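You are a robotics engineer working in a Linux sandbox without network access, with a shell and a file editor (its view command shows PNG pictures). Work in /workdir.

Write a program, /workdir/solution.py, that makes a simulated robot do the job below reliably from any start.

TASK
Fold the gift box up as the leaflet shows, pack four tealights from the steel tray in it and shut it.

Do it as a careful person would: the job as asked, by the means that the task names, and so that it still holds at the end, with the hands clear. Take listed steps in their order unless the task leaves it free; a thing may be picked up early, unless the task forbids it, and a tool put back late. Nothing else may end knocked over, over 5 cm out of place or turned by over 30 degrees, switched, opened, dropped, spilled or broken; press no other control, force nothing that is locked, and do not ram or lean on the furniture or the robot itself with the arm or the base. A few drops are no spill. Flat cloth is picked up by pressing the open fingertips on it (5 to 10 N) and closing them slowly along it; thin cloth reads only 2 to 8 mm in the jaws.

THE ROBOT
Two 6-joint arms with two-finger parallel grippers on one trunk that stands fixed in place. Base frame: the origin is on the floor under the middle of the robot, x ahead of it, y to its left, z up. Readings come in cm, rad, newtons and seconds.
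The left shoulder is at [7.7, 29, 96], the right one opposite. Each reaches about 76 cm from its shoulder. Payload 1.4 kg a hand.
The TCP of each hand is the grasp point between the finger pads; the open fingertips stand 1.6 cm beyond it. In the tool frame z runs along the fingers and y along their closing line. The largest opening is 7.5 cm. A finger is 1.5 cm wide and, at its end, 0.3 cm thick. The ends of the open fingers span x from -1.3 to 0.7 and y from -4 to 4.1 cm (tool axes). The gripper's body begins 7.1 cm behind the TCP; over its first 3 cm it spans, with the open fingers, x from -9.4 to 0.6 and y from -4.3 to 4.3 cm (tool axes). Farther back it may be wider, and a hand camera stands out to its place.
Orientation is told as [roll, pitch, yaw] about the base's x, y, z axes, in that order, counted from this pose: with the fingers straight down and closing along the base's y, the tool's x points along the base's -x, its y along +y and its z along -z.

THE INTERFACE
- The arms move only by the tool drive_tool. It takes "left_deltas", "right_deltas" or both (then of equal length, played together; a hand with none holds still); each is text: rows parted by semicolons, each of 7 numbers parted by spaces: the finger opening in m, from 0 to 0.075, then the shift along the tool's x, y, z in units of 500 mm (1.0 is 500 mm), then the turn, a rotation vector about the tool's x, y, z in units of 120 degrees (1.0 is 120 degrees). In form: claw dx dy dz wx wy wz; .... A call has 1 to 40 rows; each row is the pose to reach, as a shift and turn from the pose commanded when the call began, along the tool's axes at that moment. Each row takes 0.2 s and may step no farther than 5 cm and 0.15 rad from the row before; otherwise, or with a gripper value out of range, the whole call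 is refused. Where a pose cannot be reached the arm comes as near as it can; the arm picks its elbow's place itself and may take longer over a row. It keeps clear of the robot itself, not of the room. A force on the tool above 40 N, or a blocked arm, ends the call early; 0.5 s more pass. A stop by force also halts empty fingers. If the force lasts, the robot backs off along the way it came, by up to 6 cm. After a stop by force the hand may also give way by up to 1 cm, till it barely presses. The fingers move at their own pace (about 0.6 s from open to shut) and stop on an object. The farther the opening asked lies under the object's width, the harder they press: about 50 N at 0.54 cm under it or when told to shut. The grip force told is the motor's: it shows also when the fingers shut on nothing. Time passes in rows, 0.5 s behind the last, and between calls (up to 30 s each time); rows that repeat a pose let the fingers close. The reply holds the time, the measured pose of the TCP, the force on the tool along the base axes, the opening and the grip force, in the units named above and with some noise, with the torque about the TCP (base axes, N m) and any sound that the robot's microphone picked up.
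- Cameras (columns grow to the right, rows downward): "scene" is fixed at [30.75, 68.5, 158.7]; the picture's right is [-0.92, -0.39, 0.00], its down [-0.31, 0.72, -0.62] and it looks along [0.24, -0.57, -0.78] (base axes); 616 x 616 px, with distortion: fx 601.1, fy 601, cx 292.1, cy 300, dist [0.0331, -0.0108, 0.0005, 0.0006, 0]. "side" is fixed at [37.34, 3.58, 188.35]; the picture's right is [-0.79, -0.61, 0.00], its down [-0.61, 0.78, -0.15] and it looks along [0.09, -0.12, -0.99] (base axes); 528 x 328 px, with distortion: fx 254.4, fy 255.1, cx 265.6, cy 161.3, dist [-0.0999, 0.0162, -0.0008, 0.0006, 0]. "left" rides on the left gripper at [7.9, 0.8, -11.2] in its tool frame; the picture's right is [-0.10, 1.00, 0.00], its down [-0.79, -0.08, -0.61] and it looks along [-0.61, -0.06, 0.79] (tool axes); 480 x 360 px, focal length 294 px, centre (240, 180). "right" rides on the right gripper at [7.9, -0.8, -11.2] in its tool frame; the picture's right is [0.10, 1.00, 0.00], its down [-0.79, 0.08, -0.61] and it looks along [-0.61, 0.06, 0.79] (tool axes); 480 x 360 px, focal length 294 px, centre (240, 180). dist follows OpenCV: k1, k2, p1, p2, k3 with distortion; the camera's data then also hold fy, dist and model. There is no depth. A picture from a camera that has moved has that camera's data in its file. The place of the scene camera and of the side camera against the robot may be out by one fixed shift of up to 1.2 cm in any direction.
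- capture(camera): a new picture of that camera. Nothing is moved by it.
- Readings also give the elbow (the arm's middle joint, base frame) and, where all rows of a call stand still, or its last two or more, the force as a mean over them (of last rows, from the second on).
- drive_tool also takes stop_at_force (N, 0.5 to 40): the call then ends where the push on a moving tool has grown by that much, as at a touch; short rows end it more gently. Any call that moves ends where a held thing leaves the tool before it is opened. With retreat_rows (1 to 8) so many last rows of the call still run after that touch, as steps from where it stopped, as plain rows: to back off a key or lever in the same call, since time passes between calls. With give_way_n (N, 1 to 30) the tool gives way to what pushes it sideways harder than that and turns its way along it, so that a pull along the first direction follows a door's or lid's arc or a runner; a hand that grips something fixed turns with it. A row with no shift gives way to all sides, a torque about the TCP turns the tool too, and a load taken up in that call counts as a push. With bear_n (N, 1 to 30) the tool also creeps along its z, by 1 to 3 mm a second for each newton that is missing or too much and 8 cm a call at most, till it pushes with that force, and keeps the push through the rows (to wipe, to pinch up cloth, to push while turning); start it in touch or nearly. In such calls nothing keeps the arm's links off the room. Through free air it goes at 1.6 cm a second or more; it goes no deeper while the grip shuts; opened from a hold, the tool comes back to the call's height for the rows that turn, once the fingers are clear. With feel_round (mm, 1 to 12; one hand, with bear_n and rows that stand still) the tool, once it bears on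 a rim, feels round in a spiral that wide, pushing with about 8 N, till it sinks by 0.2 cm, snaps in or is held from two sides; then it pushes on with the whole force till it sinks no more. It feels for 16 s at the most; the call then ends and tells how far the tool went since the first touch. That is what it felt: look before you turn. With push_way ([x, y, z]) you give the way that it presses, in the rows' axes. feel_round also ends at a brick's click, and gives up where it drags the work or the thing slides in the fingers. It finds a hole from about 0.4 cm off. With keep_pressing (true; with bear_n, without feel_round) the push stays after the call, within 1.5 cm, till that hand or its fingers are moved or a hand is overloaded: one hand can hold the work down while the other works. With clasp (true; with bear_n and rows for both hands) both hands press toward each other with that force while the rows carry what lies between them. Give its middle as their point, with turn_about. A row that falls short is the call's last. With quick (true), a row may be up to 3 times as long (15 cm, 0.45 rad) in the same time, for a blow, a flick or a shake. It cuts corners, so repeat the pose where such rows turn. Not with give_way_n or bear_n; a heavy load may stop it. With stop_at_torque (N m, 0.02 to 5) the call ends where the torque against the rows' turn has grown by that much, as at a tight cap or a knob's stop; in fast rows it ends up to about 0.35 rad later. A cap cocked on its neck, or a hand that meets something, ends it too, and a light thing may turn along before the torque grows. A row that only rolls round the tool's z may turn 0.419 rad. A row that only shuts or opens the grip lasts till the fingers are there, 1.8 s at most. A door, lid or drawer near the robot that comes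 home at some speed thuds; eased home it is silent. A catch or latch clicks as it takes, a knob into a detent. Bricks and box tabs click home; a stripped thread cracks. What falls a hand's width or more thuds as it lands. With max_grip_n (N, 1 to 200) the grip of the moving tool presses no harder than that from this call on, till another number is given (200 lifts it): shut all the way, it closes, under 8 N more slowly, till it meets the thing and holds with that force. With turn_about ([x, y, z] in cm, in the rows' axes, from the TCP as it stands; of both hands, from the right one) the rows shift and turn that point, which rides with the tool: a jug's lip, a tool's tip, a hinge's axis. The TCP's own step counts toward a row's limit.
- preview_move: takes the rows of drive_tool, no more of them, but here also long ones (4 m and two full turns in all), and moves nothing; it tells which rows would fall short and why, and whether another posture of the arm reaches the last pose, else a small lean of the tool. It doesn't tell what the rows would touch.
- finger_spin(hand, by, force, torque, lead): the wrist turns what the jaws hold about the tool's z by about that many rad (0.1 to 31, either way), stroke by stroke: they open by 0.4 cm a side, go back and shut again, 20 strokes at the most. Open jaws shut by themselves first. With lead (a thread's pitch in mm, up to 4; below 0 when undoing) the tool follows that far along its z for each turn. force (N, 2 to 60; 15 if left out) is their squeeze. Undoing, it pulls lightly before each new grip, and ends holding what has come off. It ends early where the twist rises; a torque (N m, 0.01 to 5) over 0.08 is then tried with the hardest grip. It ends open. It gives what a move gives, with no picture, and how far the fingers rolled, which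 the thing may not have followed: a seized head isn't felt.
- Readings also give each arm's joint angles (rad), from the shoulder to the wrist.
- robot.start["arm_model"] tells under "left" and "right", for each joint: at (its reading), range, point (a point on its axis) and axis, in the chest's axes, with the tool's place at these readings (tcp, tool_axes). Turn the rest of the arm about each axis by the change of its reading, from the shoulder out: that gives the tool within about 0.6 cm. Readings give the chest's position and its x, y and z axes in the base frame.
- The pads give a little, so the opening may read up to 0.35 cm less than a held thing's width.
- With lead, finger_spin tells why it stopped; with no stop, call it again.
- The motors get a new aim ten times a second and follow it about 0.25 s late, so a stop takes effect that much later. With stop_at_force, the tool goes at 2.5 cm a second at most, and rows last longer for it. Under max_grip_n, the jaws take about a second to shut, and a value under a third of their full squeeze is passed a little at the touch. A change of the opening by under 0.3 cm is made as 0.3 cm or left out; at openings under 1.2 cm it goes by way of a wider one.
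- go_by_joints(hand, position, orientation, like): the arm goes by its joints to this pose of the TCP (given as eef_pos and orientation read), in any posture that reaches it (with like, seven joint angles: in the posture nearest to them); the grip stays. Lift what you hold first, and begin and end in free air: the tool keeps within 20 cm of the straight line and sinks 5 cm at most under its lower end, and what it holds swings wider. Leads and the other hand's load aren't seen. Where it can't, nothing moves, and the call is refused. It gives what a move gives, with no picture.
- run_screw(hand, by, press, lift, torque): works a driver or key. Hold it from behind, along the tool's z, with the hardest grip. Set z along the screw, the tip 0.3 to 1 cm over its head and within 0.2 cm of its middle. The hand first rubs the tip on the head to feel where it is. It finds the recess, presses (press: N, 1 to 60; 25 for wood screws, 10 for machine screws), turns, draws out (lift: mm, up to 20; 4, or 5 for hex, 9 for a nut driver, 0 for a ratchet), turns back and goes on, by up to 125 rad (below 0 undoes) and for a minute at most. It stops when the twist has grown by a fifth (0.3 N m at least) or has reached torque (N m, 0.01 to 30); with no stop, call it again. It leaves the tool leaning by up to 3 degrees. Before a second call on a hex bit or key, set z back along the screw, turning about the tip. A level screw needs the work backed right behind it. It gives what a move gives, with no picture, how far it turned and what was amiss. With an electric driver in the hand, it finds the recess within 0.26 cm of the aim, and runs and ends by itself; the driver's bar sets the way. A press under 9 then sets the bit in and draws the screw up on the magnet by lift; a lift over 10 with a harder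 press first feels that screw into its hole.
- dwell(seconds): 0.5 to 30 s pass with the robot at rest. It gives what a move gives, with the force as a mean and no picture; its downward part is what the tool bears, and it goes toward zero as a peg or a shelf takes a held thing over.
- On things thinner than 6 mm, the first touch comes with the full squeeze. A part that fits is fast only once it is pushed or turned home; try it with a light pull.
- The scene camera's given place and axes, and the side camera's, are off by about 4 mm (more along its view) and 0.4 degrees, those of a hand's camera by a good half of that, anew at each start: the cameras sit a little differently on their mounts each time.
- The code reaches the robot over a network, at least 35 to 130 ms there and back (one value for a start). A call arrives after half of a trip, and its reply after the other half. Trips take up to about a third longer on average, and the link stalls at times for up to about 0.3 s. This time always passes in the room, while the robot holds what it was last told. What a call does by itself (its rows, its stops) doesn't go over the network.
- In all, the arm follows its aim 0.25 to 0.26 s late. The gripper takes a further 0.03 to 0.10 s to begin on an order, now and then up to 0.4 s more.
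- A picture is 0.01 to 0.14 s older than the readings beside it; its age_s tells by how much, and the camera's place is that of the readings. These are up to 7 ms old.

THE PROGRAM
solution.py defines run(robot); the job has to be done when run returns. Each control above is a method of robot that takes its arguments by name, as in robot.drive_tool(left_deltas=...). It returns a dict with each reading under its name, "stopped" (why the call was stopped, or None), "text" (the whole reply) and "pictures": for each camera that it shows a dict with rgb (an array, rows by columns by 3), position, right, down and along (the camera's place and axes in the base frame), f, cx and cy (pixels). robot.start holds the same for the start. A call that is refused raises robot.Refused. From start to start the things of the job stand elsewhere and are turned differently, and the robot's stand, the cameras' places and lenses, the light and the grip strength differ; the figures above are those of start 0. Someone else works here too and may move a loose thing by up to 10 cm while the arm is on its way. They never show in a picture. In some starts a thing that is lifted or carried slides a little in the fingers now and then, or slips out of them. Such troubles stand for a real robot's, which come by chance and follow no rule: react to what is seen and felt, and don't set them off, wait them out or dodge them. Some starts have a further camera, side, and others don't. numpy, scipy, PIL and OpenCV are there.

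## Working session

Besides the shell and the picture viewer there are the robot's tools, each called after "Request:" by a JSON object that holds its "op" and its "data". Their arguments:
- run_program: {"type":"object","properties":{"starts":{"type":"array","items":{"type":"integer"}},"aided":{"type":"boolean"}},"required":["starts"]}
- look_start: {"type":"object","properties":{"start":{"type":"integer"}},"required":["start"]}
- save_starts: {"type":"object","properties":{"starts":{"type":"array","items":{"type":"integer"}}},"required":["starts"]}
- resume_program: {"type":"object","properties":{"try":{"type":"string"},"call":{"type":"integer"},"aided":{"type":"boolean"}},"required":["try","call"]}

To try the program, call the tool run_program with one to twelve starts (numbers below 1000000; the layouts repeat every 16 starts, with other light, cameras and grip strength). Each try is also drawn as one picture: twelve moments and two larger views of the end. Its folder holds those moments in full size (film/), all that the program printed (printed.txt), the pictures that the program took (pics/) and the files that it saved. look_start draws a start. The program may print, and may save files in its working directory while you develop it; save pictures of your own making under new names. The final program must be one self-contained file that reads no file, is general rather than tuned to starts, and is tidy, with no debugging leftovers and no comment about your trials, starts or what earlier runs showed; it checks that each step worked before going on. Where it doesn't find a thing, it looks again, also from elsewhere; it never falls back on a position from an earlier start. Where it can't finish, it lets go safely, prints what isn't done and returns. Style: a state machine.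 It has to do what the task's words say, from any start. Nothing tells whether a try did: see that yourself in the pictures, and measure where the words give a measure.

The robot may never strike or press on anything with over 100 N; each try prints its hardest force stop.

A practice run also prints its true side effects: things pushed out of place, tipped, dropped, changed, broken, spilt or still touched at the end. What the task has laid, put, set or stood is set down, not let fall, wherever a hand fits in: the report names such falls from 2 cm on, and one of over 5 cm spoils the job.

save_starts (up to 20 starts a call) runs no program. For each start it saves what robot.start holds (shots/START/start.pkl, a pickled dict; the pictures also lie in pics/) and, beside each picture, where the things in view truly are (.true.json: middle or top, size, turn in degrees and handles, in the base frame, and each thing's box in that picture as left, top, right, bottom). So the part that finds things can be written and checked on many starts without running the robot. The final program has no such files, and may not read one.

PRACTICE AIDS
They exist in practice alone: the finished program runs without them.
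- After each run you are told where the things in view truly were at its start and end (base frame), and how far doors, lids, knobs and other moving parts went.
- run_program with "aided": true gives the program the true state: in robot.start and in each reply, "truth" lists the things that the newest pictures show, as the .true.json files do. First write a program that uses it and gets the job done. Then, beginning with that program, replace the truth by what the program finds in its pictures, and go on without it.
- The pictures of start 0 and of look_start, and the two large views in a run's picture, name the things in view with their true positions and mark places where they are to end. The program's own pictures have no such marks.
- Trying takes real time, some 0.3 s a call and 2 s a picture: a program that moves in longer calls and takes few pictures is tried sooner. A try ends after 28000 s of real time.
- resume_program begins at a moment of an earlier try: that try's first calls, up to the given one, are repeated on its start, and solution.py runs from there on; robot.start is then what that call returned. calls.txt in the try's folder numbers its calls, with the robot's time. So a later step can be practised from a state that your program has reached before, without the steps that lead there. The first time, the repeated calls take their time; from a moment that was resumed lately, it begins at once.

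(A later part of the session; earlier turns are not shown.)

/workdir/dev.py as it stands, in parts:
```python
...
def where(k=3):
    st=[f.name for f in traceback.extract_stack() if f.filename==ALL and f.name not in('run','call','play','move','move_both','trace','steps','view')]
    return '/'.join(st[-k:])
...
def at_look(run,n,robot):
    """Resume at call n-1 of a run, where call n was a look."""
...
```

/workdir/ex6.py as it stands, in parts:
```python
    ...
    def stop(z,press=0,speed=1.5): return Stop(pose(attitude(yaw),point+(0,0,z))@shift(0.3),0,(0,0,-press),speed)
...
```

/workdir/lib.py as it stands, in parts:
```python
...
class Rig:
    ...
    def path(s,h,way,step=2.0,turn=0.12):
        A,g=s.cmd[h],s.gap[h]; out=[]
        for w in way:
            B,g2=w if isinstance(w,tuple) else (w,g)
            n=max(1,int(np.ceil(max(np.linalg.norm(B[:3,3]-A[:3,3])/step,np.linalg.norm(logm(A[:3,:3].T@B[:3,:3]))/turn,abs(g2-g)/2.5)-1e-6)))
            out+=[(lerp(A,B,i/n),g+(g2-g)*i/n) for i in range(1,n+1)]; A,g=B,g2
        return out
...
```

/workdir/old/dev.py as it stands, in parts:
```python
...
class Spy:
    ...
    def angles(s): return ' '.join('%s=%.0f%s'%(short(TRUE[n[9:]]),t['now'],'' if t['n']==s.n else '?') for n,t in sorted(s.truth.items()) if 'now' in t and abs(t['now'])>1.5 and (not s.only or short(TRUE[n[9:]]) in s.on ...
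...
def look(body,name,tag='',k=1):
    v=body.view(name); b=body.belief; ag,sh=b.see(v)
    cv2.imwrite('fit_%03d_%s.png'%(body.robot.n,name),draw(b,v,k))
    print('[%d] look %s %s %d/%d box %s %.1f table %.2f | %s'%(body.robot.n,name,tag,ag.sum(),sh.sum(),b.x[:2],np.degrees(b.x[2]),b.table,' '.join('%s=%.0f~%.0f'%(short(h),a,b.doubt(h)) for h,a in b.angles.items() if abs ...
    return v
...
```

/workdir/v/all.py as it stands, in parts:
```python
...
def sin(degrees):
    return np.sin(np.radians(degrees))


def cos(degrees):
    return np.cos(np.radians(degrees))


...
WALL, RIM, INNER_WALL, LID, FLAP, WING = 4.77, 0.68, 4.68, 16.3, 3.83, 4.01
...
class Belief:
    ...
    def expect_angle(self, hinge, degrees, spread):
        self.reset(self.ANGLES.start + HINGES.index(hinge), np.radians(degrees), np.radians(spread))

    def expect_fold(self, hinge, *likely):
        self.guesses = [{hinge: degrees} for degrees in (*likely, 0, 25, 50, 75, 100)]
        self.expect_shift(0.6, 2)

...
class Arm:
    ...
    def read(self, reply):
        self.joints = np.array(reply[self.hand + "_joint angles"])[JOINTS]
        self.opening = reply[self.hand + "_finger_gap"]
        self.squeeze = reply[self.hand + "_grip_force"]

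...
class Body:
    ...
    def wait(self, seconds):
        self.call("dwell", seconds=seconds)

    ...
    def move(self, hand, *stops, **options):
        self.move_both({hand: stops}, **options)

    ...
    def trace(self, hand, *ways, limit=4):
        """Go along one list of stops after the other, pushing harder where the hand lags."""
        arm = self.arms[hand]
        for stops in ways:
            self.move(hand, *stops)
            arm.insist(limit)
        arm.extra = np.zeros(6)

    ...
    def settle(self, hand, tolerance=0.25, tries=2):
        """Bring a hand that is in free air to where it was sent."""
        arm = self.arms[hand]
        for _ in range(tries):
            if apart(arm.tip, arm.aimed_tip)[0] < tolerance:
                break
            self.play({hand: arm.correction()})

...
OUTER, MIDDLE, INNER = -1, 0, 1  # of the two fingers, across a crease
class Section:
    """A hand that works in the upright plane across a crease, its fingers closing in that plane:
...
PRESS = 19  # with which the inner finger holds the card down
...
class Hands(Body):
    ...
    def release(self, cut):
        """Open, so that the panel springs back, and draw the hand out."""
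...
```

```bash
cd /workdir && cat src/e_arms.py && cat src/b_box.py
```

```text
# ---------------------------------------------------------------- moving the arms

STIFFNESS = np.array([80, 80, 80, 12, 10, 10.0])  # of the joints, N m per rad
DEAD_BAND = np.array([0.007, 0.024, 0.0165, 0.021, 0.021, 0.015])  # from their friction, rad
SAG = np.array([0, 0.0045, 0.002, 0, 0, 0])  # under the arm's weight, rad
WRIST = (-4.4, 0, -18.3)  # seen from the fingertips
NEAR_LIMIT, RIGHT_LIMIT = 25, -38.5  # for the wrist: the chest is in the way, and maybe a shelf


class Stop:
    """A place on a hand's way: the tip's pose, the opening, and the force to push with
    at a point that lies `aside` along the fingers' closing line."""

    def __init__(self, tip, gap=None, force=(0, 0, 0), speed=2.5, aside=0.0):
        self.tip, self.gap, self.speed = tip, gap, speed
        self.force = np.r_[force, np.cross(aside * tip[:3, 1], force)]


class Arm:
    """Turns ways of the true fingertips into commands that allow for the joints' offsets,
    friction and softness."""

    def __init__(self, hand, chain, belief, reply):
        self.hand, self.chain, self.belief = hand, chain, belief
        self.read(reply)
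        self.restart()

    def restart(self):
        self.command = self.chain.tip(self.joints)
        self.aim, self.lead = self.joints.copy(), np.zeros(6)
        self.gap, self.force, self.extra = self.opening, np.zeros(6), np.zeros(6)

    def read(self, reply):
        self.joints = np.array(reply[self.hand + "_joint angles"])[JOINTS]
        self.opening = reply[self.hand + "_finger_gap"]
        self.squeeze = reply[self.hand + "_grip_force"]

    @property
    def tip(self):
        return self.belief.true_tip(self.hand, self.joints)

    @property
    def aimed_tip(self):
        return self.belief.true_tip(self.hand, self.aim)

    def solve(self, tip, near=None):
        """The joint readings at which the true fingertips stand at a pose."""
        offsets, tip = self.belief.offsets(self.hand), shift(*-self.belief.arm_shift(self.hand)) @ tip
        low, high = self.chain.limits.T + offsets + [[0.06], [-0.06]]
        low[2], high[3] = 0.7 + offsets[2], 1.42 + offsets[3]
        start = self.chain.guess(tip) if near is None else near + offsets
        return self.chain.solve(tip, start, low, high) - offsets

    def posture(self, tip):
        """The joint readings for a pose, and how far short of it they fall."""
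        q = self.solve(tip)
        distance, angle = apart(tip, self.belief.true_tip(self.hand, q))
        return q, distance + 10 * angle

    def bearing(self, point):
        return azimuth(point - self.chain.points[0])

    def radius(self, point):
        return np.linalg.norm((point - self.chain.points[0])[:2])

    def awkwardness(self, *tips):
        total = 0
        for tip in tips:
            q, shortfall = self.posture(tip)
            total += (shortfall + 0.3 * abs(q[5]) + 0.004 * (self.radius(tip[:3, 3]) - 36) ** 2
                      + np.maximum(0, (NEAR_LIMIT, RIGHT_LIMIT) - apply(tip, WRIST)[:2]).sum())
        return total

    def reaching(self, point, lean, offset=shift()):
        """A pose at a point, with the camera toward the shoulder as far as the wrist has room."""
        for turn in range(0, 111, 10):
            tip = pose(attitude(self.bearing(point) - min(turn, 80), lean + max(0, turn - 80) / 5), point) @ offset
            if apply(tip, WRIST)[1] > RIGHT_LIMIT:
                break
        return tip

    def viewpoint(self, point, distance):
        """A pose from which the hand's camera sees a point well clear of the fingers."""
        return self.reaching(point, np.clip(3 * (self.radius(point) - 42), 0, 35),
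                             shift(distance * sin(23) - 7.9, 0, 12.8 - distance * cos(23)))

    def steps(self, stops):
        """Joint aims, openings and forces, one for each row."""
        tip, q, gap, force, steps = self.aimed_tip, self.aim, self.gap, self.force, []
        for stop in stops:
            end_gap = gap if stop.gap is None else stop.gap
            distance, angle = apart(tip, stop.tip)
            count = int(np.ceil(max(distance / stop.speed, angle / min(0.13, 0.1 * stop.speed),
                                    abs(end_gap - gap) / 2.5,
                                    np.linalg.norm(stop.force[:3] - force[:3]) / 4, 0.1) - 0.05))
            for i in range(1, count + 1):
                share = i / count
                q = self.solve(between(tip, stop.tip, share), q)
                steps.append((q, gap + share * (end_gap - gap), force + share * (stop.force - force)))
            tip, gap, force = stop.tip, end_gap, stop.force
        return steps

    def command_for(self, q, lead, force):
        torque = self.chain.jacobian(q).T @ (force + self.extra) / 100
        low, high = self.chain.limits.T + [[0.005], [-0.005]]
        return self.chain.tip(np.clip(q + lead - SAG + torque / STIFFNESS, low, high))

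    def commands(self, steps):
        """Lead each joint by its dead band in the way that it has to go."""
        rows, lack = [], (self.aim - self.joints) * (not self.force.any())
        for q, gap, force in steps:
            rate = np.clip((q - self.aim + lack) / 0.003, -1, 1)
            self.lead = rate * DEAD_BAND + (1 - np.abs(rate)) * self.lead * 0.7
            lack = 0.6 * lack
            self.aim, self.gap, self.force = q, gap, force
            rows.append((self.command_for(q, self.lead, force), gap))
        return rows

    def text_for(self, rows):
        """The rows (tip pose, opening) as drive_tool takes them."""
        origin, lines = TIP @ inverse(self.command), []
        for self.command, gap in rows:
            delta = origin @ self.command @ inverse(TIP)
            numbers = np.r_[np.clip(gap, 0, 7.5) / 100, delta[:3, 3] / 50,
                            rotation_vector(delta[:3, :3]) / np.radians(120)]
            lines.append(" ".join(f"{n:.6f}" for n in numbers))
        return "; ".join(lines)

    def insist(self, limit):
        """Push harder from now on, by what would take up the tip's lag."""
        jacobian = self.chain.jacobian(self.joints)[:3]
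        softness = jacobian / STIFFNESS @ jacobian.T / 100
        extra = self.extra[:3] + 0.5 * np.linalg.solve(softness, (self.aimed_tip - self.tip)[:3, 3])
        self.extra[:3] = extra * limit / max(limit, np.linalg.norm(extra))

    def correction(self):
        """A row that takes up what the joints still lack of their aims."""
        lack = self.aim - self.joints
        onward = np.sign(lack) * np.maximum(np.sign(lack) * self.lead + np.abs(lack), DEAD_BAND)
        self.lead = np.where(np.abs(lack) > 0.003, np.clip(onward, -2 * DEAD_BAND, 2 * DEAD_BAND),
                             0.5 * self.lead)
        return [(self.command_for(self.aim, self.lead, self.force), self.gap)]


class Stopped(Failed):
    """A move that the robot cut short."""


class Body:
    """The robot: both arms and the cameras."""

    def __init__(self, robot):
        self.robot = robot
        start = robot.start
        chest = pose(np.array(start["chest axes"]).T, start["chest position"])
        chains = {hand: Chain(start["arm_model"][hand], chest) for hand in HANDS}
        self.belief = Belief(chains)
        self.arms = {hand: Arm(hand, chains[hand], self.belief, start) for hand in HANDS}
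        self.fixed_cameras = [name for name in start["pictures"] if name not in HANDS]

    def call(self, control, **arguments):
        reply = getattr(self.robot, control)(**arguments)
        if "left_joint angles" in reply:
            for arm in self.arms.values():
                arm.read(reply)
        return reply

    def view(self, name):
        picture = self.call("capture", camera=name)["pictures"][name]
        return View(name, picture, {hand: arm.joints for hand, arm in self.arms.items()},
                    {hand: arm.opening for hand, arm in self.arms.items()})

    def wait(self, seconds):
        self.call("dwell", seconds=seconds)

    def play(self, rows, through=True, **options):
        """Send rows (tip pose, opening) for one hand or both, split where they step too far."""
        length = max(len(r) for r in rows.values())
        rows = {hand: r + r[-1:] * (length - len(r)) for hand, r in rows.items()}
        last = {hand: self.arms[hand].command for hand in rows}
        fine = {hand: [] for hand in rows}
        to_tcp = inverse(TIP)
        for i in range(length):
            spans = [apart(last[hand] @ to_tcp, rows[hand][i][0] @ to_tcp) for hand in rows]
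            parts = int(max(max(d / 4.7, a / 0.147) for d, a in spans)) + 1
            for hand in rows:
                tip, gap = rows[hand][i]
                fine[hand] += [(between(last[hand], tip, (k + 1) / parts), gap) for k in range(parts)]
                last[hand] = tip
        done, count = 0, len(next(iter(fine.values())))
        while done < count:
            reply = self.call("drive_tool", **options, **{
                hand + "_deltas": self.arms[hand].text_for(fine[hand][done:done + 40])
                for hand in fine})
            stop = reply["stopped"] or ""
            shortfalls = [float(cm) + 10 * float(rad) for cm, rad in
                          re.findall(r"short by ([\d.]+) cm and ([\d.]+) rad", reply["text"])]
            if through and "held thing left" in stop:
                done += int(re.search(r"row (\d+)", stop)[1])
            elif stop or max(shortfalls, default=0) > 3:
                for hand in fine:
                    self.arms[hand].restart()
                raise Stopped(stop or "out of reach")
            else:
                done += 40
            if stop or shortfalls:  # the robot now counts from where the hands stand
                for hand in fine:
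                    self.arms[hand].command = self.arms[hand].chain.tip(self.arms[hand].joints)
                if stop or done < count:
                    return self.play({hand: fine[hand][min(done, count - 1):] for hand in fine}, through, **options)

    def move(self, hand, *stops, **options):
        self.move_both({hand: stops}, **options)

    def move_both(self, ways, **options):
        self.play({hand: self.arms[hand].commands(self.arms[hand].steps(stops))
                   for hand, stops in ways.items()}, **options)

    def trace(self, hand, *ways, limit=4):
        """Go along one list of stops after the other, pushing harder where the hand lags."""
        arm = self.arms[hand]
        for stops in ways:
            self.move(hand, *stops)
            arm.insist(limit)
        arm.extra = np.zeros(6)

    def grip(self, hand, gap, force=200):
        """Move the fingers alone, and wait until they are there."""
        arm = self.arms[hand]
        arm.gap = gap
        self.play({hand: [(arm.command, gap)]}, max_grip_n=force)

    def settle(self, hand, tolerance=0.25, tries=2):
        """Bring a hand that is in free air to where it was sent."""
        arm = self.arms[hand]
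        for _ in range(tries):
            if apart(arm.tip, arm.aimed_tip)[0] < tolerance:
                break
            self.play({hand: arm.correction()})

    def swing(self, hand, tip):
        """Go by the joints; this also makes the robot's own aim known again."""
        arm = self.arms[hand]
        q = arm.solve(tip)
        command = arm.chain.tip(q)
        tcp = command @ inverse(TIP)
        angles = Rotation.from_matrix(tcp[:3, :3] @ FINGERS_DOWN).as_euler("xyz")
        reply = self.call("go_by_joints", hand=hand, position=tcp[:3, 3].tolist(),
                          orientation=angles.tolist(), like=np.insert(q, 2, 0).tolist())
        if reply["stopped"]:
            arm.restart()
            raise Stopped(reply["stopped"])
        arm.command, arm.aim = command, q
        arm.lead, arm.force, arm.extra = np.zeros((3, 6))


OUTER, MIDDLE, INNER = -1, 0, 1  # of the two fingers, across a crease


class Section:
    """A hand that works in the upright plane across a crease, its fingers closing in that plane:
    x runs inward from the crease, z up from the table."""

    def __init__(self, arm, hinge, along=0.0, samples=((0, 0), (0, -35)), aside=0.0):
        """`samples` are pairs of x and lean that the hand will have to reach. It stands `aside`
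        toward its camera, to keep the fingers' sloping sides off a wall."""
        self.arm, self.hinge, self.along, self.aside = arm, hinge, along, aside
        costs = {}
        for self.yaw in (90, -90):
            costs[self.yaw] = arm.awkwardness(*[self.stop((x, 1), lean).tip for x, lean in samples])
        self.yaw = min(costs, key=costs.get)
        self.awkwardness = costs[self.yaw]

    @property
    def frame(self):
        panel = PANELS[self.hinge]
        inward = np.cross(panel.axis, [0, 0, 1])
        origin = panel.pivot * [1, 1, 0] + np.abs(panel.axis) * self.along
        return self.arm.belief.box @ pose(rz(azimuth(inward)), origin)

    @property
    def sense(self):
        return -np.sign(self.yaw)

    @property
    def lean(self):
        return np.degrees(np.arcsin(self.sense * self.arm.tip[2, 1]))

    def stop(self, point, lean=0.0, finger=MIDDLE, gap=0.0, force=(0, 0), speed=2.5,
             opening=None, share=1.0):
        """One finger at a point, the hand leaning outward. `opening` is asked for instead of
        `gap` to squeeze; with a `share` under 1 the other finger bears part of the force."""
        x, z = np.asarray(point) - finger * gap / 2 * np.array([cos(lean), sin(lean)])
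        frame = self.frame
        tip = frame @ pose(ry(-lean) @ attitude(self.yaw), (x, self.aside * self.sense, z))
        return Stop(tip, gap if opening is None else opening, frame[:3, :3] @ [force[0], 0, force[1]],
                    speed, finger * self.sense * share * gap / 2)

    def where(self, finger):
        """Where a finger has got to."""
        tip = inverse(self.frame) @ self.arm.tip
        return apply(tip, (0, finger * self.sense * self.arm.opening / 2, 0))[[0, 2]]


# ---------------------------------------------------------------- the box's cut
# Box frame: origin under the middle of the floor, y toward the lid, z up.
# Panels of the +x side end in "+", their mirror images in "-".

CARD = 0.26
HALF_WIDTH, HALF_LENGTH, EAR_CREASE = 8.15, 8.65, 8.32
WALL, RIM, INNER_WALL, LID, FLAP, WING = 4.77, 0.68, 4.68, 16.3, 3.83, 4.01


class Panel:
    """A convex piece of card, hinged on its parent; the outline lies in the flat blank."""

    def __init__(self, parent, pivot, axis, outline):
        self.parent = parent
        self.pivot = np.array([*pivot, CARD / 2])
        self.axis = np.array([*axis, 0.0])
        outline = np.array(outline, float)
        self.corners = np.c_[outline, np.zeros(len(outline))]
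        sides = np.roll(outline, -1, 0) - outline
        outward = np.c_[sides[:, 1], -sides[:, 0], np.zeros(len(sides))]
        self.normals = np.vstack([outward, [0, 0, 1], [0, 0, -1]])
        self.levels = np.r_[(outward[:, :2] * outline).sum(1), CARD, 0]
        samples, tangents = [], []
        for corner, side in zip(outline, sides):
            length = np.linalg.norm(side)
            count = max(1, int(length / 0.55))
            samples += [[*(corner + side * (i + 0.5) / count), 0] for i in range(count)]
            tangents += [[*(side / length), 0]] * count
        self.samples, self.tangents = np.array(samples), np.array(tangents)
        self.on_crease = (np.abs(np.cross(self.samples - self.pivot, self.axis)[:, 2]) < 1e-6) & bool(parent)


def cut_blank():
    def mirror(outline):
        return [(-x, y) for x, y in outline][::-1]

    def whole(half):
        return half + mirror(half)

    panels = {
        "floor": Panel(None, (0, 0), (1, 0), whole([(8.15, -8.65), (8.15, 8.65)])),
        "front": Panel("floor", (0, -8.65), (-1, 0), whole([(8.2, -13.42), (8.2, -8.65)])),
        "rim": Panel("front", (0, -13.42), (-1, 0), whole([(7.9, -14.1), (8.1, -13.42)])),
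        "inner": Panel("rim", (0, -14.1), (-1, 0), whole([(7.55, -18.78), (7.85, -14.1)])),
        "back": Panel("floor", (0, 8.65), (1, 0), whole([(8.15, 8.65), (8.15, 13.42)])),
        "lid": Panel("back", (0, 13.42), (1, 0), whole([(7.65, 13.42), (7.65, 29.72)])),
        "flap": Panel("lid", (0, 29.72), (1, 0), whole([(7.1, 29.72), (6.0, 33.55)])),
    }
    for s, tag in ((1, "+"), (-1, "-")):
        sided = list if s > 0 else mirror
        panels["side" + tag] = Panel("floor", (8.15 * s, 0), (0, -s), sided(
            [(8.15, -8.32), (12.9, -8.32), (12.9, 8.32), (8.15, 8.32)]))
        panels["front ear" + tag] = Panel("side" + tag, (0, -8.32), (-1, 0), sided(
            [(8.4, -14.3), (11.65, -14.3), (12.7, -12.3), (12.7, -8.32), (8.4, -8.32)]))
        panels["back ear" + tag] = Panel("side" + tag, (0, 8.32), (1, 0), sided(
            [(8.45, 8.32), (12.72, 8.32), (12.72, 11.9), (11.66, 13.78), (8.45, 13.78)]))
        panels["wing" + tag] = Panel("lid", (7.65 * s, 0), (0, -s), sided(
            [(7.65, 13.9), (8.95, 14.5), (10.0, 15.6), (10.85, 16.8), (11.66, 18.3),
             (11.66, 27.4), (7.65, 28.8)]))
    return panels


PANELS = cut_blank()
NAMES = list(PANELS)
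HINGES = NAMES[1:]


def hangs_on(name, hinge):
    while name is not None and name != hinge:
        name = PANELS[name].parent
    return name is not None


PARENTS = np.array([NAMES.index(panel.parent or "floor") for panel in PANELS.values()])
MOVES_WITH = np.array([[hangs_on(name, hinge) for hinge in HINGES] for name in NAMES], float)


def panel_poses(box, angles):
    poses = {}
    for name, panel in PANELS.items():
        if panel.parent is None:
            poses[name] = box
        else:
            fold = turn_about(panel.axis * np.radians(angles.get(name, 0.0)), panel.pivot)
            poses[name] = poses[panel.parent] @ fold
    return poses


def first_hits(poses, origin, directions):
    """For each ray the index of the first panel that it meets (or -1), and how far off."""
    depth, index = np.full(len(directions), 1e9), np.full(len(directions), -1)
    for i, (name, panel) in enumerate(PANELS.items()):
        local = inverse(poses[name])
        rate = directions @ local[:3, :3].T @ panel.normals.T
        rate[np.abs(rate) < 1e-9] = 1e-9
        crossing = (panel.levels - panel.normals @ apply(local, origin)) / rate
        enters = np.where(rate < 0, crossing, 0).max(1)
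        leaves = np.where(rate > 0, crossing, 1e9).min(1)
        nearer = (enters < leaves) & (enters < depth)
        depth[nearer], index[nearer] = enters[nearer], i
    return index, depth


def heading(degrees):
    """In the upright plane across a crease (x inward, z up): where a panel folded so far points."""
    return np.array([-cos(degrees), sin(degrees)])


def on_panels(folds, lengths, off=CARD / 2):
    """In that plane: the end of a row of panels, moved `off` the last one's outer face."""
    total = np.cumsum(folds)
    return [0, CARD / 2] + heading(total) @ lengths + off * heading(total[-1] - 90)


def on_inner_wall(front, roll, along, off=CARD / 2):
    return on_panels([front, 0.55 * roll, 0.45 * roll], [WALL, RIM, along], off)


def on_lid(back, lid, along, off=CARD / 2):
    return on_panels([back, lid], [WALL, along], off)
```

```bash
cd /workdir && cat tr.sh last.sh && cat dev.py && ./tr.sh 086_start3 84 103
```

```text
#!/bin/bash
# tr.sh run_dir from to [grep -v pattern]
awk -v a=$2 -v b=$3 '{n=substr($1,2)+0; if(n>=a&&n<=b) print}' /workdir/runs/$1/trace.txt | grep -vE "${4:-settle|go_by}" | sed 's/^\[\([0-9]*\)\] [0-9]* /\1 /; s/ | *$//' | cut -c1-150
#!/bin/bash
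d=$(ls -d /workdir/runs/* | tail -1); grep -v "held thing" $d/log.txt | cut -c1-150; grep -vE "${1:-settle|go_by}" $d/trace.txt | sed 's/^\[\([0-9]*\)\] [0-9]* /\1 /; s/ | *$//' | cut -c1-130
"""Development wrapper (not part of the solution)."""
import glob, pickle, os, sys, time, traceback
SRC=''.join(open(f).read() for f in sorted(glob.glob('/workdir/src/*.py')))
START=int(os.getcwd().split('start')[-1]) if 'start' in os.getcwd() else -1
ALL=os.path.abspath('all.py') if START>=0 else '/workdir/v/all.py'
open(ALL,'w').write(SRC)
exec(compile(SRC,ALL,'exec'),globals())
np.set_printoptions(linewidth=220,suppress=True,precision=2)
TRUE={'front wall':'front','wall top':'rim','inner wall':'inner','back wall':'back','lid':'lid','lid flap':'flap','right side':'side+','left side':'side-','right front ear':'front ear+','left front ear':'front ear-','right back ear':'back ear+','left back ear':'back ear-','right lid wing':'wing+','left lid wing':'wing-'}
def short(n): return n.replace('front ear','fe').replace('back ear','be').replace('side','s').replace('wing','w').replace('front','fr').replace('inner','in').replace('back','bk').replace('flap','fl')
def where(k=3):
    st=[f.name for f in traceback.extract_stack() if f.filename==ALL and f.name not in('run','call','play','move','move_both','trace','steps','view')]
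    return '/'.join(st[-k:])
class Enough(BaseException): pass
class Spy:
    """Wraps the robot: counts calls, keeps the truth."""
    def __init__(s,robot,n=0):
        s.r=robot; s.start=robot.start; s.Refused=robot.Refused; s.n=n; s.truth={}; s.lights=[]; s.last=robot.start; s.job=None; s.before={}
        s.trace=open('trace.txt','w',buffering=1); s.note(robot.start); s.picture=None
    def note(s,r):
        if 't' in r: s.last=r
        for t in r.get('truth') or []: s.truth[t['name']]=dict(t,n=s.n)
        if r.get('truth'): s.lights=[t for t in r['truth'] if t['name']=='tealight']
        txt=[l for l in r.get('text','').split('\n') if l.strip() and not l.startswith(('t:','left_','right_','chest','truth')) and 'so far' not in l and 'picture' not in l and 'joints allow' not in l and l.strip()!='taken']
        if txt or r.get('stopped'): print('   [%d] %s !!'%(s.n,where(2)),[t[:170].replace('; the commanded pose is now the measured one','') for t in txt] or r.get('stopped'))
    def __getattr__(s,k):
        def f(**a):
            s.n+=1; r=getattr(s.r,k)(**a); s.note(r)
            if k=='capture': s.picture=r['pictures'][a['camera']]
            elif s.job is not None:
                line='[%d] %.0f %s'%(s.n,s.last['t'],where(2))+('' if k=='drive_tool' else ' '+k[:5]); I=inverse(s.job.belief.box); g=lambda v:','.join('%.1f'%x for x in v)
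                line=line.replace('press_down','pd').replace('fold_up/','')
                for h in HANDS:
                    if h+'_deltas' in a or a.get('hand')==h:
                        arm=s.job.arms[h]; arm.read(r); p=(I@arm.tip)[:3,3]; d=(I@arm.aimed_tip)[:3,3]
                        line+=' %s %s err %s g%.1f N%.0f F%.0f'%(h[0],g(p),g(p-d),arm.opening,arm.squeeze,np.linalg.norm(r[h+'_force']))
                now=s.now(); ch=' '.join('%s=%.0f'%(short(h),v) for h,v in now.items() if abs(v-s.before.get(h,0))>0.9); s.before.update({h:v for h,v in now.items() if abs(v-s.before.get(h,0))>0.9})
                b=s.box(); print(line,'|',ch,*(['|',b] if b!=s.before.get('box') else []),file=s.trace); s.before['box']=b
            return r
        return f
    def now(s): return {TRUE[n[9:]]:t['now'] for n,t in sorted(s.truth.items()) if 'now' in t and n[9:] in TRUE}
    def fresh(s,h): return any(TRUE.get(n[9:])==h and t['n']==s.n for n,t in s.truth.items())
    def box(s):
        b=s.truth.get('gift box'); return '' if not b else '%.1f %.1f %.0f'%(*b['centre'][:2],b['yaw'])+(' tilt %s'%b['tilt'] if b['tilt'] else '')
def draw(belief,view,k=1):
    im=cv2.resize(view.rgb[:,:,::-1],None,fx=k,fy=k,interpolation=cv2.INTER_CUBIC).copy()
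    e,idx,_,noise=belief.edge_rows(view)
    if len(idx):
        off,ok=view.find_edges(*e,4); ok&=np.abs(off)<0.6*noise+0.6
        for a,c,o in zip(e[0],e[2],ok): cv2.circle(im,tuple(((a+.5)*k*8).astype(int)-4),9,[(0,160,0),(255,0,0),(0,255,255),(255,255,0)][c] if o else (0,0,255),-1,cv2.LINE_AA,3)
    return im
def compare(b,now,box,said=None,fresh=lambda h:True):
    out=''
    if box: out='box %.1f %.1f %.0f z%.1f |'%(*(b.x[:2]-box['centre'][:2]),wrap(np.degrees(b.x[2])-box['yaw']),b.table-74)
    for h,a in b.angles.items():
        t=now.get(h); bad=t is not None and fresh(h) and abs(a-t)>(6 if h not in('rim','inner') else 15)
        if (bad or abs(a-(said or {}).get(h,0))>4):
            out+=' %s=%.0f~%.0f'%(short(h),a,b.doubt(h))+('' if t is None else '(%.0f%s)'%(t,'' if fresh(h) else '?'))+'*'*int(bad)
            if said is not None: said[h]=a
    return out
_see,_fit,_view=Belief.see,Belief.fit,Body.view
SAID={}; SPY=None; FITS=[]
def fit(self,view):
    r=_fit(self,view); FITS.append((r[0].sum(),r[1].sum())); return r
def see(self,*views):
    if SPY is None: return _see(self,*views)
    os.makedirs('looks',exist_ok=True); FITS.clear(); spy=SPY; view=views[-1]; n=view.n
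    pickle.dump(dict(name=view.name,picture=view.picture,joints=view.joints,gaps=view.gaps,more=[(v.name,v.picture,v.joints,v.gaps) for v in views[:-1]],belief={k:v for k,v in self.__dict__.items()},now=view.now,fresh=view.fresh,box=spy.truth.get('gift box'),where=where(4),lights=spy.lights),open('looks/%03d.pkl'%n,'wb'))
    t=time.process_time(); ok=_see(self,*views); best=max(FITS,key=lambda f:f[0]-.6*f[1])
    cv2.imwrite('looks/%03d.jpg'%n,np.hstack([draw(self,v) for v in views if v.rgb.shape==view.rgb.shape]))
    print('[%d] %s %s %d/%d x%d%s'%(n,where(2).replace('/look',''),view.name[0:2],*best,len(FITS),'' if ok else ' LOST'),compare(self,view.now,spy.truth.get('gift box'),SAID,lambda h:any(h in v.fresh for v in views)))
    return ok
def view(self,name):
    v=_view(self,name); v.n=SPY.n; v.picture=SPY.picture; v.now=SPY.now(); v.fresh=[h for h in HINGES if SPY.fresh(h)]; return v
Belief.see,Belief.fit,Body.view=see,fit,view
_tray=find_tray
def find_tray(view,camera,near,table):
    m=_tray(view,camera,near,table); t=SPY.truth.get('steel tray') if SPY else None
    if SPY:
        os.makedirs('looks',exist_ok=True); pickle.dump(dict(name=view.name,picture=view.picture,camera=camera,near=near,table=table,tray=t),open('looks/tray%03d.pkl'%view.n,'wb'))
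        print('[%d] tray'%SPY.n,None if m is None else '%.1f %.1f %.0f'%(*m[:2,3],azimuth(m[:,0])),'true',t and (t['centre'][:2],t['yaw']))
    return m
_lights=Hands.tealights
def tealights(self,view,height=None):
    L=_lights(self,view,height); T=[np.array(t['centre']) for t in SPY.lights]
    os.makedirs('looks',exist_ok=True); pickle.dump(dict(name=view.name,picture=view.picture,camera=self.belief.camera(view)[0],height=height,table=self.belief.table,lights=SPY.lights),open('looks/lights%03d.pkl'%view.n,'wb'))
    print('[%d] %s lights %d/%d'%(SPY.n,where(1),len(L),len(T)),*['%.1f,%.1f'%tuple(min((p-t for t in T),key=lambda d:np.linalg.norm(d[:2]))[:2]) for p in L if T]); return L
Hands.tealights=tealights
def pad(b):
    n=len(b.x)
    if n<72:
        b.x=np.r_[b.x,np.zeros(72-n)]; c=np.eye(72)*1e-4; c[:n,:n]=b.cov; b.cov=c
def checkpoint(job,name):
    r=job.robot; job.robot=None; os.makedirs('cp',exist_ok=True)
    pickle.dump((job,name,r.n,r.truth),open('cp/%03d_%s.pkl'%(r.n,name),'wb')); job.robot=r
def restore(path,robot):
    global SPY
    job,name,n,truth=pickle.load(open(path,'rb')); SPY=job.robot=Spy(robot,n); SPY.truth={**truth,**SPY.truth}; SPY.job=job
    for k,v in Job(SPY).__dict__.items(): job.__dict__.setdefault(k,v)
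    pad(job.belief)
    return job,name
def drive(job,state,until=None,troubles=3,limit=2500,repeats=4):
    """The solution's own loop, with a log."""
    spy=job.robot; trouble=None; visits=Counter(); t0=time.time()
    try:
        while state is not None and state.__name__!=until:
            name=state.__name__; visits[name]+=1
            if visits[name]>repeats+5*(name=='pack')+4*(name=='raise_front_wall') or spy.last['t']>limit: print('ENOUGH in',name); break
            try:
                if trouble is not None: job.recover(trouble)
                checkpoint(job,name); print('== %s (call %d, t %.0f, real %.0f)'%(name,spy.n,spy.last['t'],time.time()-t0))
                state,trouble=state(),None
            except (Failed,spy.Refused) as e:
                trouble=e; troubles-=1; print('TROUBLE',type(e).__name__,e,'in','/'.join(f.name for f in traceback.extract_tb(e.__traceback__)[1:4]))
                if troubles<0: break
        if state is not None and trouble is None: checkpoint(job,state.__name__)
    except Exception: traceback.print_exc(file=sys.stdout)
    print('END',state and state.__name__,'call',spy.n,'t %.0f real %.0f'%(spy.last['t'],time.time()-t0),' '.join('%s=%.0f'%(short(h),v) for h,v in spy.now().items()),'|',spy.box())
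def begin(robot):
    global SPY
    SPY=Spy(robot); job=SPY.job=Job(SPY); return job
if START>=0: sys.stdout=open('log.txt','w',buffering=1)
def at_look(run,n,robot):
    """Resume at call n-1 of a run, where call n was a look."""
    cps=[p for p in sorted(glob.glob('/workdir/runs/%s/cp/*.pkl'%run),key=lambda p:int(os.path.basename(p).split('_')[0])) if int(os.path.basename(p).split('_')[0])<n]
    job,name=restore(cps[-1],robot); SPY.n=n-1
    look=pickle.load(open('/workdir/runs/%s/looks/%03d.pkl'%(run,n),'rb')); job.belief.__dict__.update(look['belief']); pad(job.belief)
    for h,arm in job.arms.items():
        arm.read(robot.start); arm.restart(); arm.chain=job.belief.chains[h] if hasattr(job.belief,'chains') else arm.chain
    job.parked.discard(look['name'])
    return job,name
86 scoop l 11.3,0.1,1.3 err 0.3,0.1,-0.0 g2.5 N16 F9 | s+=29 | 38.5 6.1 -180
87 scoop l 8.3,0.0,3.8 err 0.1,0.0,0.3 g0.2 N46 F6 | s+=88 | 38.4 6.1 -179
88 scoop l 6.5,-0.0,3.4 err 0.0,-0.0,0.3 g0.2 N46 F7 | s+=118 | 38.5 6.2 -179
89 scoop/wait dwell
90 scoop l 8.5,-0.3,3.9 err 0.3,-0.3,0.4 g0.2 N46 F5 | s+=91 | 38.0 6.8 -179
91 scoop l 4.8,0.2,8.5 err -0.4,0.2,0.0 g7.5 N0 F5 | s+=68 | 38.1 6.8 -179
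93 look l 11.8,-0.1,8.4 err 0.2,-0.1,-0.1 g0.0 N42 F5
95 flatten l 7.0,0.2,5.8 err -0.1,0.2,0.0 g7.5 N0 F5
97 flatten l 7.4,0.2,0.3 err 0.3,0.2,0.7 g7.5 N0 F15
98 flatten l 4.5,-0.1,0.9 err 0.2,-0.1,0.2 g1.7 N8 F21 | be+=-10 fe+=-10 s+=142 | 38.9 7.0 -178
99 flatten/wait dwell | be+=-19 fe+=-18 s+=145
100 flatten/release l 5.6,-0.1,8.5 err 0.5,-0.1,-0.0 g7.2 N0 F5 | be+=-4 fe+=-4 s+=84 | 38.7 7.2 -178
102 look l 11.8,-0.2,8.4 err 0.1,-0.2,-0.1 g0.0 N41 F5
```

```bash
cd /workdir && cat ed.py | head -30 && ls runs/086_start13/cp runs/086_start3/looks | tr '\n' ' ' | cut -c1-1200 && cat > ex7.py <<'EOF'
from dev import *
import dev
def flatten(self, cut, length, angle, least=1.5):
    hand, inside = cut.arm.hand, min(4.8, 6.6 - length * cos(angle))
    self.move(hand, cut.stop((inside, length * sin(angle) + 1.3), 0, INNER, 7.5, speed=2))
    self.settle(hand)
    self.move(hand, cut.stop((inside, -0.4), 0, INNER, 7.5, speed=0.8),
              cut.stop((inside, -0.4), 0, INNER, 7.5, (0, -10), 1, share=0.5))
    foot = cut.where(INNER)
    start = foot[0] + length * cos(angle - 5)
    stops = [cut.stop(foot, -tilt, INNER, gap, (push, -PRESS - push / 4), 0.6) for tilt, gap, push in zip(
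        (5, 19, 32, 34, 34), np.linspace(start, least, 5), (0, 0, 2, 6, 8))]
    with suppress(Stopped):
        self.move(hand, cut.stop(foot, 0, INNER, 7.5, (0, -PRESS), 1), *stops, max_grip_n=25)
    print(cut.where(OUTER),cut.where(INNER),cut.lean)
    for x,z,lean,press in ((3.4,1.5,-25,10),(3.7,1.3,-16,12),(3.7,1.1,-12,14),(3.7,0.9,-10,17),(3.7,0.7,-8,20),(3.7,0.7,-8,20)):
        self.move(hand, cut.stop((x,z),lean,OUTER,3,(0,-press),0.6))
        print(cut.where(OUTER),cut.where(INNER),cut.lean)
    self.wait(2)
    self.move(hand, cut.stop((3.4,1.5),-25,OUTER,3,(0,-8),0.6))
    self.release(cut)
EOF
cat > solution.py <<'EOF'
import sys; sys.path.insert(0,'/workdir')
from ex7 import *
def run(robot):
    job,name=at_look('086_start3',94,robot)
    cut=Section(job.arms['left'],'side+',0)
    job.look('left')
    flatten(job,cut,WALL,job.belief.angles['side+'])
    job.belief.expect_fold('side+',90,70)
    for e in ('front ear+','back ear+'): job.belief.expect_angle(e,-20,12)
    job.look('left',cut.stop((-3.5,8.5)))
EOF
```

```text
def sub(path,old,new,count=1):
    path='/workdir/'+(path if '.' in path else 'src/'+{'a':'a_geometry','b':'b_box','c':'c_pictures','d':'d_belief','e':'e_arms','f':'f_folding','g':'g_packing','h':'h_job'}[path]+'.py')
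    s=open(path).read(); assert old in s,(path,old[:80]); open(path,'w').write(s.replace(old,new,count))
def swap(path,start,end,new):
    path='/workdir/'+(path if '.' in path else 'src/'+{'a':'a_geometry','b':'b_box','c':'c_pictures','d':'d_belief','e':'e_arms','f':'f_folding','g':'g_packing','h':'h_job'}[path]+'.py')
    s=open(path).read(); a=s.index(start); b=len(s) if end is None else s.index(end,a+1); open(path,'w').write(s[:a]+new+s[b:])
runs/086_start13/cp: 000_find_things.pkl 007_move_tray_aside.pkl 021_move_tray_aside.pkl 024_raise_first_side.pkl 061_raise_far_side.pkl 099_raise_near_side.pkl 129_fold_front_ears.pkl 194_raise_front_wall.pkl 207_raise_front_wall.pkl 236_raise_front_wall.pkl 236_roll_front_wall.pkl 262_fold_back_ears.pkl 262_roll_front_wall.pkl 309_raise_wings.pkl 381_raise_flap.pkl 410_pack.pkl 431_pack.pkl 450_pack.pkl 469_pack.pkl 487_pack.pkl 490_raise_lid.pkl 509_raise_lid.pkl 517_raise_lid.pkl 517_shut_lid.pkl 534_make_room.pkl 534_shut_lid.pkl 540_make_room.pkl 540_return_tray.pkl 556_return_tray.pkl 559_check.pkl  runs/086_start3/looks: 004.jpg 004.pkl 005.jpg 005.pkl 006.jpg 006.pkl 007.jpg 007.pkl 031.jpg 031.pkl 034.jpg 034.pkl 043.jpg 043.pkl 055.jpg 055.pkl 059.jpg 059.pkl 067.jpg 067.pkl 070.jpg 070.pkl 073.jpg 073.pkl 082.jpg 082.pkl 094.jpg 094.pkl 103.jpg 103.pkl 108.jpg 108.pkl 112.jpg 112.pkl 127.jpg 127.pkl 131.jpg 131.pkl 147.jpg 147.pkl 157.jpg 157.pkl 169.jpg 169.pkl 175.jpg 175.pkl 184.jpg 184.pkl 188.jpg 188.pkl 197.jpg 197.pkl 201.jpg 201.pkl 210.jpg 210.pkl 214.jpg 214.pkl 223.jpg 223.pkl 228.jpg 228.pkl 233.jpg 233.pkl 252.jpg 252.pkl 255.jpg 255.pkl 279.jpg 279.pkl 282
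```

Request:
{"op": "resume_program", "data": {"try": "runs/086_start3", "call": 93, "aided": true}}

```text
start 3: the program ran to its end; ended at 164 s after 18 calls; force stops 0; side effects: gift tray was pushed out of place; picture: runs/091_start3/film.png
truly, at the start (base frame, cm): gift box middle [32.5, 29.7, 74.1], turned 166.0 degrees; tealight middle [37.1, -18.6, 75.4], turned 175.0 degrees; gift box inside top [32.5, 29.6, 74.3], turned 166.0 degrees; tealight middle [33.2, -26.7, 75.4], turned -145.0 degrees; tealight middle [40.6, -30.2, 75.4], turned -165.0 degrees; tealight middle [44.5, -22.1, 75.4], turned 155.0 degrees; steel tray middle [38.8, -24.4, 74.6], turned -25.0 degrees; gift box lid middle [27.3, 8.7, 74.1], turned to -0.0 degrees (shut 90.0, open 0.0); gift box left lid wing middle [36.5, 6.1, 74.1], turned to 0.0 degrees (shut 90.0, open 0.0); gift box back wall middle [29.9, 19.0, 74.1], turned to -0.0 degrees (shut 90.0, open 0.0); gift box left back ear middle [40.1, 16.5, 74.1], turned to 0.0 degrees (shut 90.0, open 0.0); gift box lid flap middle [24.9, -1.0, 74.1], turned to 0.0 degrees (shut 90.0, open 0.0); gift box right lid wing middle [18.0, 10.7, 74.1], turned to 0.0 degrees (shut 90.0, open 0.0); gift box right back ear middle [19.6, 21.6, 74.1], turned to 0.0 degrees (shut 90.0, open 0.0); gift box left side middle [42.8, 27.2, 74.1], turned to -0.0 degrees (shut 90.0, open 0.0); gift box right side middle [22.3, 32.3, 74.1], turned to -0.0 degrees (shut 90.0, open 0.0)
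truly, at the end (base frame, cm): gift box middle [39.9, 6.9, 74.2], turned -177.0 degrees; tealight middle [34.9, -35.7, 75.4], turned -160.0 degrees; gift box inside top [39.9, 6.7, 74.3], turned -177.0 degrees; tealight middle [34.9, -44.8, 75.4], turned -120.0 degrees; tealight middle [43.1, -44.7, 75.4], turned -140.0 degrees; tealight middle [43.1, -35.6, 75.4], turned -180.0 degrees; gift box right side middle [31.2, 6.4, 76.5], turned to 76.6 degrees (shut 90.0, open 0.0); gift box right back ear middle [31.8, -4.6, 76.5], turned to 0.0 degrees (shut 90.0, open 0.0); gift box right front ear middle [30.6, 17.6, 76.5], turned to -0.0 degrees (shut 90.0, open 0.0); gift box back wall middle [40.5, -4.2, 74.2], turned to -0.0 degrees (shut 90.0, open 0.0); gift box front wall middle [39.3, 17.9, 74.2], turned to 0.0 degrees (shut 90.0, open 0.0); gift box wall top middle [39.2, 20.7, 74.2], turned to -0.0 degrees (shut 90.0, open 0.0); gift box left side middle [48.5, 7.3, 76.5], turned to 79.9 degrees (shut 90.0, open 0.0); gift box right lid wing middle [31.5, -15.5, 74.2], turned to 0.0 degrees (shut 90.0, open 0.0); gift box inner wall middle [39.1, 23.4, 74.2], turned to -0.0 degrees (shut 90.0, open 0.0); gift box left back ear middle [49.1, -3.7, 76.5], turned to -0.9 degrees (shut 90.0, open 0.0)
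truly, parts that move: gift box lid turns from 90 (shut) to 0 (open) degrees: -0 at the start, -0 to -0 on the way, -0 at the end; gift box left lid wing turns from 90 (shut) to 0 (open) degrees: 0 at the start, 0 to 0 on the way, 0 at the end; gift box back wall turns from 90 (shut) to 0 (open) degrees: -0 at the start, -0.4 to -0 on the way, -0 at the end; gift box left back ear turns from 90 (shut) to 0 (open) degrees: 0 at the start, -7.6 to 0 on the way, -0.9 at the end; gift box lid flap turns from 90 (shut) to 0 (open) degrees: 0 at the start, 0 to 0 on the way, 0 at the end; gift box right lid wing turns from 90 (shut) to 0 (open) degrees: 0 at the start, 0 to 0 on the way, 0 at the end; gift box right back ear turns from 90 (shut) to 0 (open) degrees: 0 at the start, -9.2 to 0.7 on the way, 0 at the end; gift box left side turns from 90 (shut) to 0 (open) degrees: -0 at the start, -0 to 139.7 on the way, 79.9 at the end
```

```bash
cd /workdir && ./last.sh
```

```text
[94] look le 164/103 x1 box -0.6 -0.4 0 z0.1 | s+=68~1(68) s-=81~2(80)
[3.47 1.52] [4.82 0.62] -33.787143257492474
[2.65 1.77] [5.34 0.44] -26.251758109325568
[2.21 1.45] [5.05 0.48] -18.711034072214392
[1.94 1.23] [4.86 0.43] -15.279523013901356
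[1.82 1.04] [4.77 0.34] -13.266730992435752
[1.74 0.88] [4.71 0.26] -11.798053345439845
[1.7  0.86] [4.67 0.25] -11.640887437788862
[111] look le 327/235 x1 box -0.7 -0.1 0 z0.1 | s+=77~1(77) fe+=-20~12(-0)*
95  l 7.2,0.6,6.3 err 0.1,0.6,0.5 g7.5 N0 F5 | be-=-1 fe-=-1 s-=80 s+=68 | 38.1 6.8 -179
98  l 7.1,0.8,0.2 err 0.0,0.8,0.6 g7.5 N0 F9
99  l 4.0,0.6,1.1 err 0.0,0.6,0.4 g1.6 N7 F20 | be+=-9 fe+=-9 s+=141 | 39.3 6.9 -177
100  l 4.2,0.9,1.1 err 0.8,0.9,0.2 g3.0 N2 F10 | be+=0 fe+=-0 s+=133 | 39.4 7.0 -177
101  l 4.5,0.8,1.0 err 1.5,0.8,0.1 g3.0 N2 F9 | s+=130
102  l 4.7,0.7,0.8 err 1.8,0.7,0.0 g3.0 N3 F10 | s+=126
103  l 4.9,0.7,0.7 err 1.9,0.7,0.1 g3.0 N4 F14 | s+=124
104  l 4.9,0.7,0.6 err 2.0,0.7,0.1 g3.0 N4 F15
105  l 5.0,0.7,0.6 err 2.0,0.7,0.1 g3.0 N4 F16
106 wait dwell | s+=123
107  l 4.3,0.8,1.0 err 0.9,0.8,0.2 g3.0 N1 F9 | s+=115 | 39.9 6.9 -177
108 release l 5.8,0.4,9.1 err 0.7,0.4,0.6 g7.2 N0 F5 | s+=77
110 look l 11.8,0.5,9.1 err 0.2,0.5,0.6 g0.0 N42 F4
```

```bash
cd /workdir && python - <<'EOF'
import glob,re
for f in sorted(glob.glob('runs/08[56]_start*/trace.txt')):
    L=open(f).read().split('\n'); cur={}; out=[]
    for i,l in enumerate(L):
        m=re.match(r'\[(\d+)\] (\d+) (\S+)',l)
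        if not m: continue
        ch=dict((k,int(v)) for k,v in re.findall(r'(\S+?)=(-?\d+)',l.split('|')[1])); prev=dict(cur); cur.update(ch)
        if m[3]=='flatten/wait':
            s=max(('s+','s-'),key=lambda k:cur.get(k,0))
            if cur.get(s,0)>115:
                t0=int(re.match(r'\[(\d+)\] (\d+)',L[i-1])[2]); nxt=re.findall(re.escape(s)+r'=(\d+)',L[i+1]+L[i+2])
                out.append('%d>%d %ds ->%s'%(prev[s],cur[s],int(m[2])-t0,nxt[:1] and nxt[0]))
    print(f[5:16],' | '.join(out))
EOF
```

```text
085_start2/ 
086_start0/ 139>139 4s ->82 | 139>143 4s ->82
086_start1/ 140>143 4s ->83
086_start11 142>144 5s ->85 | 138>142 4s ->83
086_start13 142>145 5s ->84
086_start3/ 142>145 5s ->84
086_start5/ 141>145 4s ->85
086_start7/ 142>146 5s ->85
086_start9/ 141>145 4s ->84
```

```bash
cd /workdir && cat > solution.py <<'EOF'
import sys; sys.path.insert(0,'/workdir')
from dev import *
def run(robot):
    job,name=at_look('086_start3',94,robot)
    cut=Section(job.arms['left'],'side+',0)
    job.look('left')
    wait=job.wait
    job.wait=lambda s:[wait(5) for _ in range(6)]
    job.flatten(cut,WALL,job.belief.angles['side+'],1.5,4)
    job.belief.expect_fold('side+',90,70)
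    for e in ('front ear+','back ear+'): job.belief.expect_angle(e,-5,12)
    job.look('left',cut.stop((-3.5,8.5)))
    wait(10); wait(20)
EOF
```

```text
(no output)
```

Request:
{"op": "resume_program", "data": {"try": "runs/086_start3", "call": 93, "aided": true}}

```text
start 3: the program ran to its end; ended at 220 s after 18 calls; force stops 0; side effects: gift tray was pushed out of place; picture: runs/092_start3/film.png
truly, at the start (base frame, cm): gift box middle [32.5, 29.7, 74.1], turned 166.0 degrees; tealight middle [37.1, -18.6, 75.4], turned 175.0 degrees; gift box inside top [32.5, 29.6, 74.3], turned 166.0 degrees; tealight middle [33.2, -26.7, 75.4], turned -145.0 degrees; tealight middle [40.6, -30.2, 75.4], turned -165.0 degrees; tealight middle [44.5, -22.1, 75.4], turned 155.0 degrees; steel tray middle [38.8, -24.4, 74.6], turned -25.0 degrees; gift box lid middle [27.3, 8.7, 74.1], turned to -0.0 degrees (shut 90.0, open 0.0); gift box left lid wing middle [36.5, 6.1, 74.1], turned to 0.0 degrees (shut 90.0, open 0.0); gift box back wall middle [29.9, 19.0, 74.1], turned to -0.0 degrees (shut 90.0, open 0.0); gift box left back ear middle [40.1, 16.5, 74.1], turned to 0.0 degrees (shut 90.0, open 0.0); gift box lid flap middle [24.9, -1.0, 74.1], turned to 0.0 degrees (shut 90.0, open 0.0); gift box right lid wing middle [18.0, 10.7, 74.1], turned to 0.0 degrees (shut 90.0, open 0.0); gift box right back ear middle [19.6, 21.6, 74.1], turned to 0.0 degrees (shut 90.0, open 0.0); gift box left side middle [42.8, 27.2, 74.1], turned to -0.0 degrees (shut 90.0, open 0.0); gift box right side middle [22.3, 32.3, 74.1], turned to -0.0 degrees (shut 90.0, open 0.0)
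truly, at the end (base frame, cm): gift box middle [38.8, 6.9, 74.2], turned -178.0 degrees; tealight middle [34.9, -35.7, 75.4], turned -160.0 degrees; gift box inside top [38.8, 6.7, 74.3], turned -178.0 degrees; tealight middle [34.9, -44.8, 75.4], turned -120.0 degrees; tealight middle [43.1, -44.7, 75.4], turned -140.0 degrees; tealight middle [43.1, -35.6, 75.4], turned -180.0 degrees; gift box right side middle [30.8, 6.6, 76.6], turned to 94.0 degrees (shut 90.0, open 0.0); gift box right back ear middle [29.5, -3.9, 76.7], turned to -37.4 degrees (shut 90.0, open 0.0); gift box right front ear middle [28.6, 17.2, 76.7], turned to -37.4 degrees (shut 90.0, open 0.0); gift box back wall middle [39.2, -4.2, 74.2], turned to 0.0 degrees (shut 90.0, open 0.0); gift box front wall middle [38.4, 18.0, 74.2], turned to 0.1 degrees (shut 90.0, open 0.0); gift box wall top middle [38.3, 20.7, 74.2], turned to -0.0 degrees (shut 90.0, open 0.0); gift box left side middle [47.3, 7.2, 76.5], turned to 80.0 degrees (shut 90.0, open 0.0); gift box right lid wing middle [30.0, -15.4, 74.2], turned to 0.0 degrees (shut 90.0, open 0.0); gift box inner wall middle [38.2, 23.4, 74.2], turned to -0.0 degrees (shut 90.0, open 0.0); gift box left back ear middle [47.8, -3.8, 76.5], turned to -0.9 degrees (shut 90.0, open 0.0)
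truly, parts that move: gift box lid turns from 90 (shut) to 0 (open) degrees: -0 at the start, -0 to -0 on the way, -0 at the end; gift box left lid wing turns from 90 (shut) to 0 (open) degrees: 0 at the start, 0 to 0 on the way, 0 at the end; gift box back wall turns from 90 (shut) to 0 (open) degrees: -0 at the start, -0 to 0.1 on the way, 0 at the end; gift box left back ear turns from 90 (shut) to 0 (open) degrees: 0 at the start, -1 to 0 on the way, -0.9 at the end; gift box lid flap turns from 90 (shut) to 0 (open) degrees: 0 at the start, 0 to 0 on the way, 0 at the end; gift box right lid wing turns from 90 (shut) to 0 (open) degrees: 0 at the start, 0 to 0 on the way, 0 at the end; gift box right back ear turns from 90 (shut) to 0 (open) degrees: 0 at the start, -68.3 to 0.6 on the way, -37.4 at the end; gift box left side turns from 90 (shut) to 0 (open) degrees: -0 at the start, -0 to 80 on the way, 80 at the end
```

```bash
cd /workdir && ./last.sh
```

```text
[94] look le 163/103 x1 box -0.6 -0.4 0 z0.1 | s+=68~1(68) s-=81~2(80)
[109] look le 348/246 x1 box -0.6 -0.1 0 z0.1 | s+=94~1(94) fe+=-5~12(-37)* be+=-36~1(-37)
95 flatten l 7.1,0.6,6.3 err -0.0,0.6,0.6 g7.5 N0 F5 | be-=-1 fe-=-1 s-=80 s+=68 | 38.1 6.8 -179
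98 flatten l 7.1,0.8,0.2 err -0.0,0.8,0.6 g7.5 N0 F9
99 flatten l 4.2,0.5,1.1 err 0.3,0.5,0.4 g2.1 N7 F19 | be+=-9 fe+=-9 s+=142 | 38.7 6.8 -178
100 flatten/wait dwell | be+=-23 fe+=-23 s+=147 | 38.7 6.9 -178
101 flatten/wait dwell | be+=-28 fe+=-28 s+=148 | 38.8 6.9 -178
102 flatten/wait dwell | be+=-32 fe+=-32 s+=149
103 flatten/wait dwell | be+=-40 fe+=-39 s+=151
104 flatten/wait dwell | be+=-64 fe+=-64 s+=157
105 flatten/wait dwell | be+=-68 fe+=-68 s+=158
106 flatten/release l 5.9,0.4,9.1 err 0.8,0.4,0.6 g7.5 N0 F6 | be+=-37 fe+=-37 s+=94
108 look l 11.9,0.5,9.0 err 0.2,0.5,0.5 g0.0 N42 F5
110 wait dwell
111 wait dwell
```

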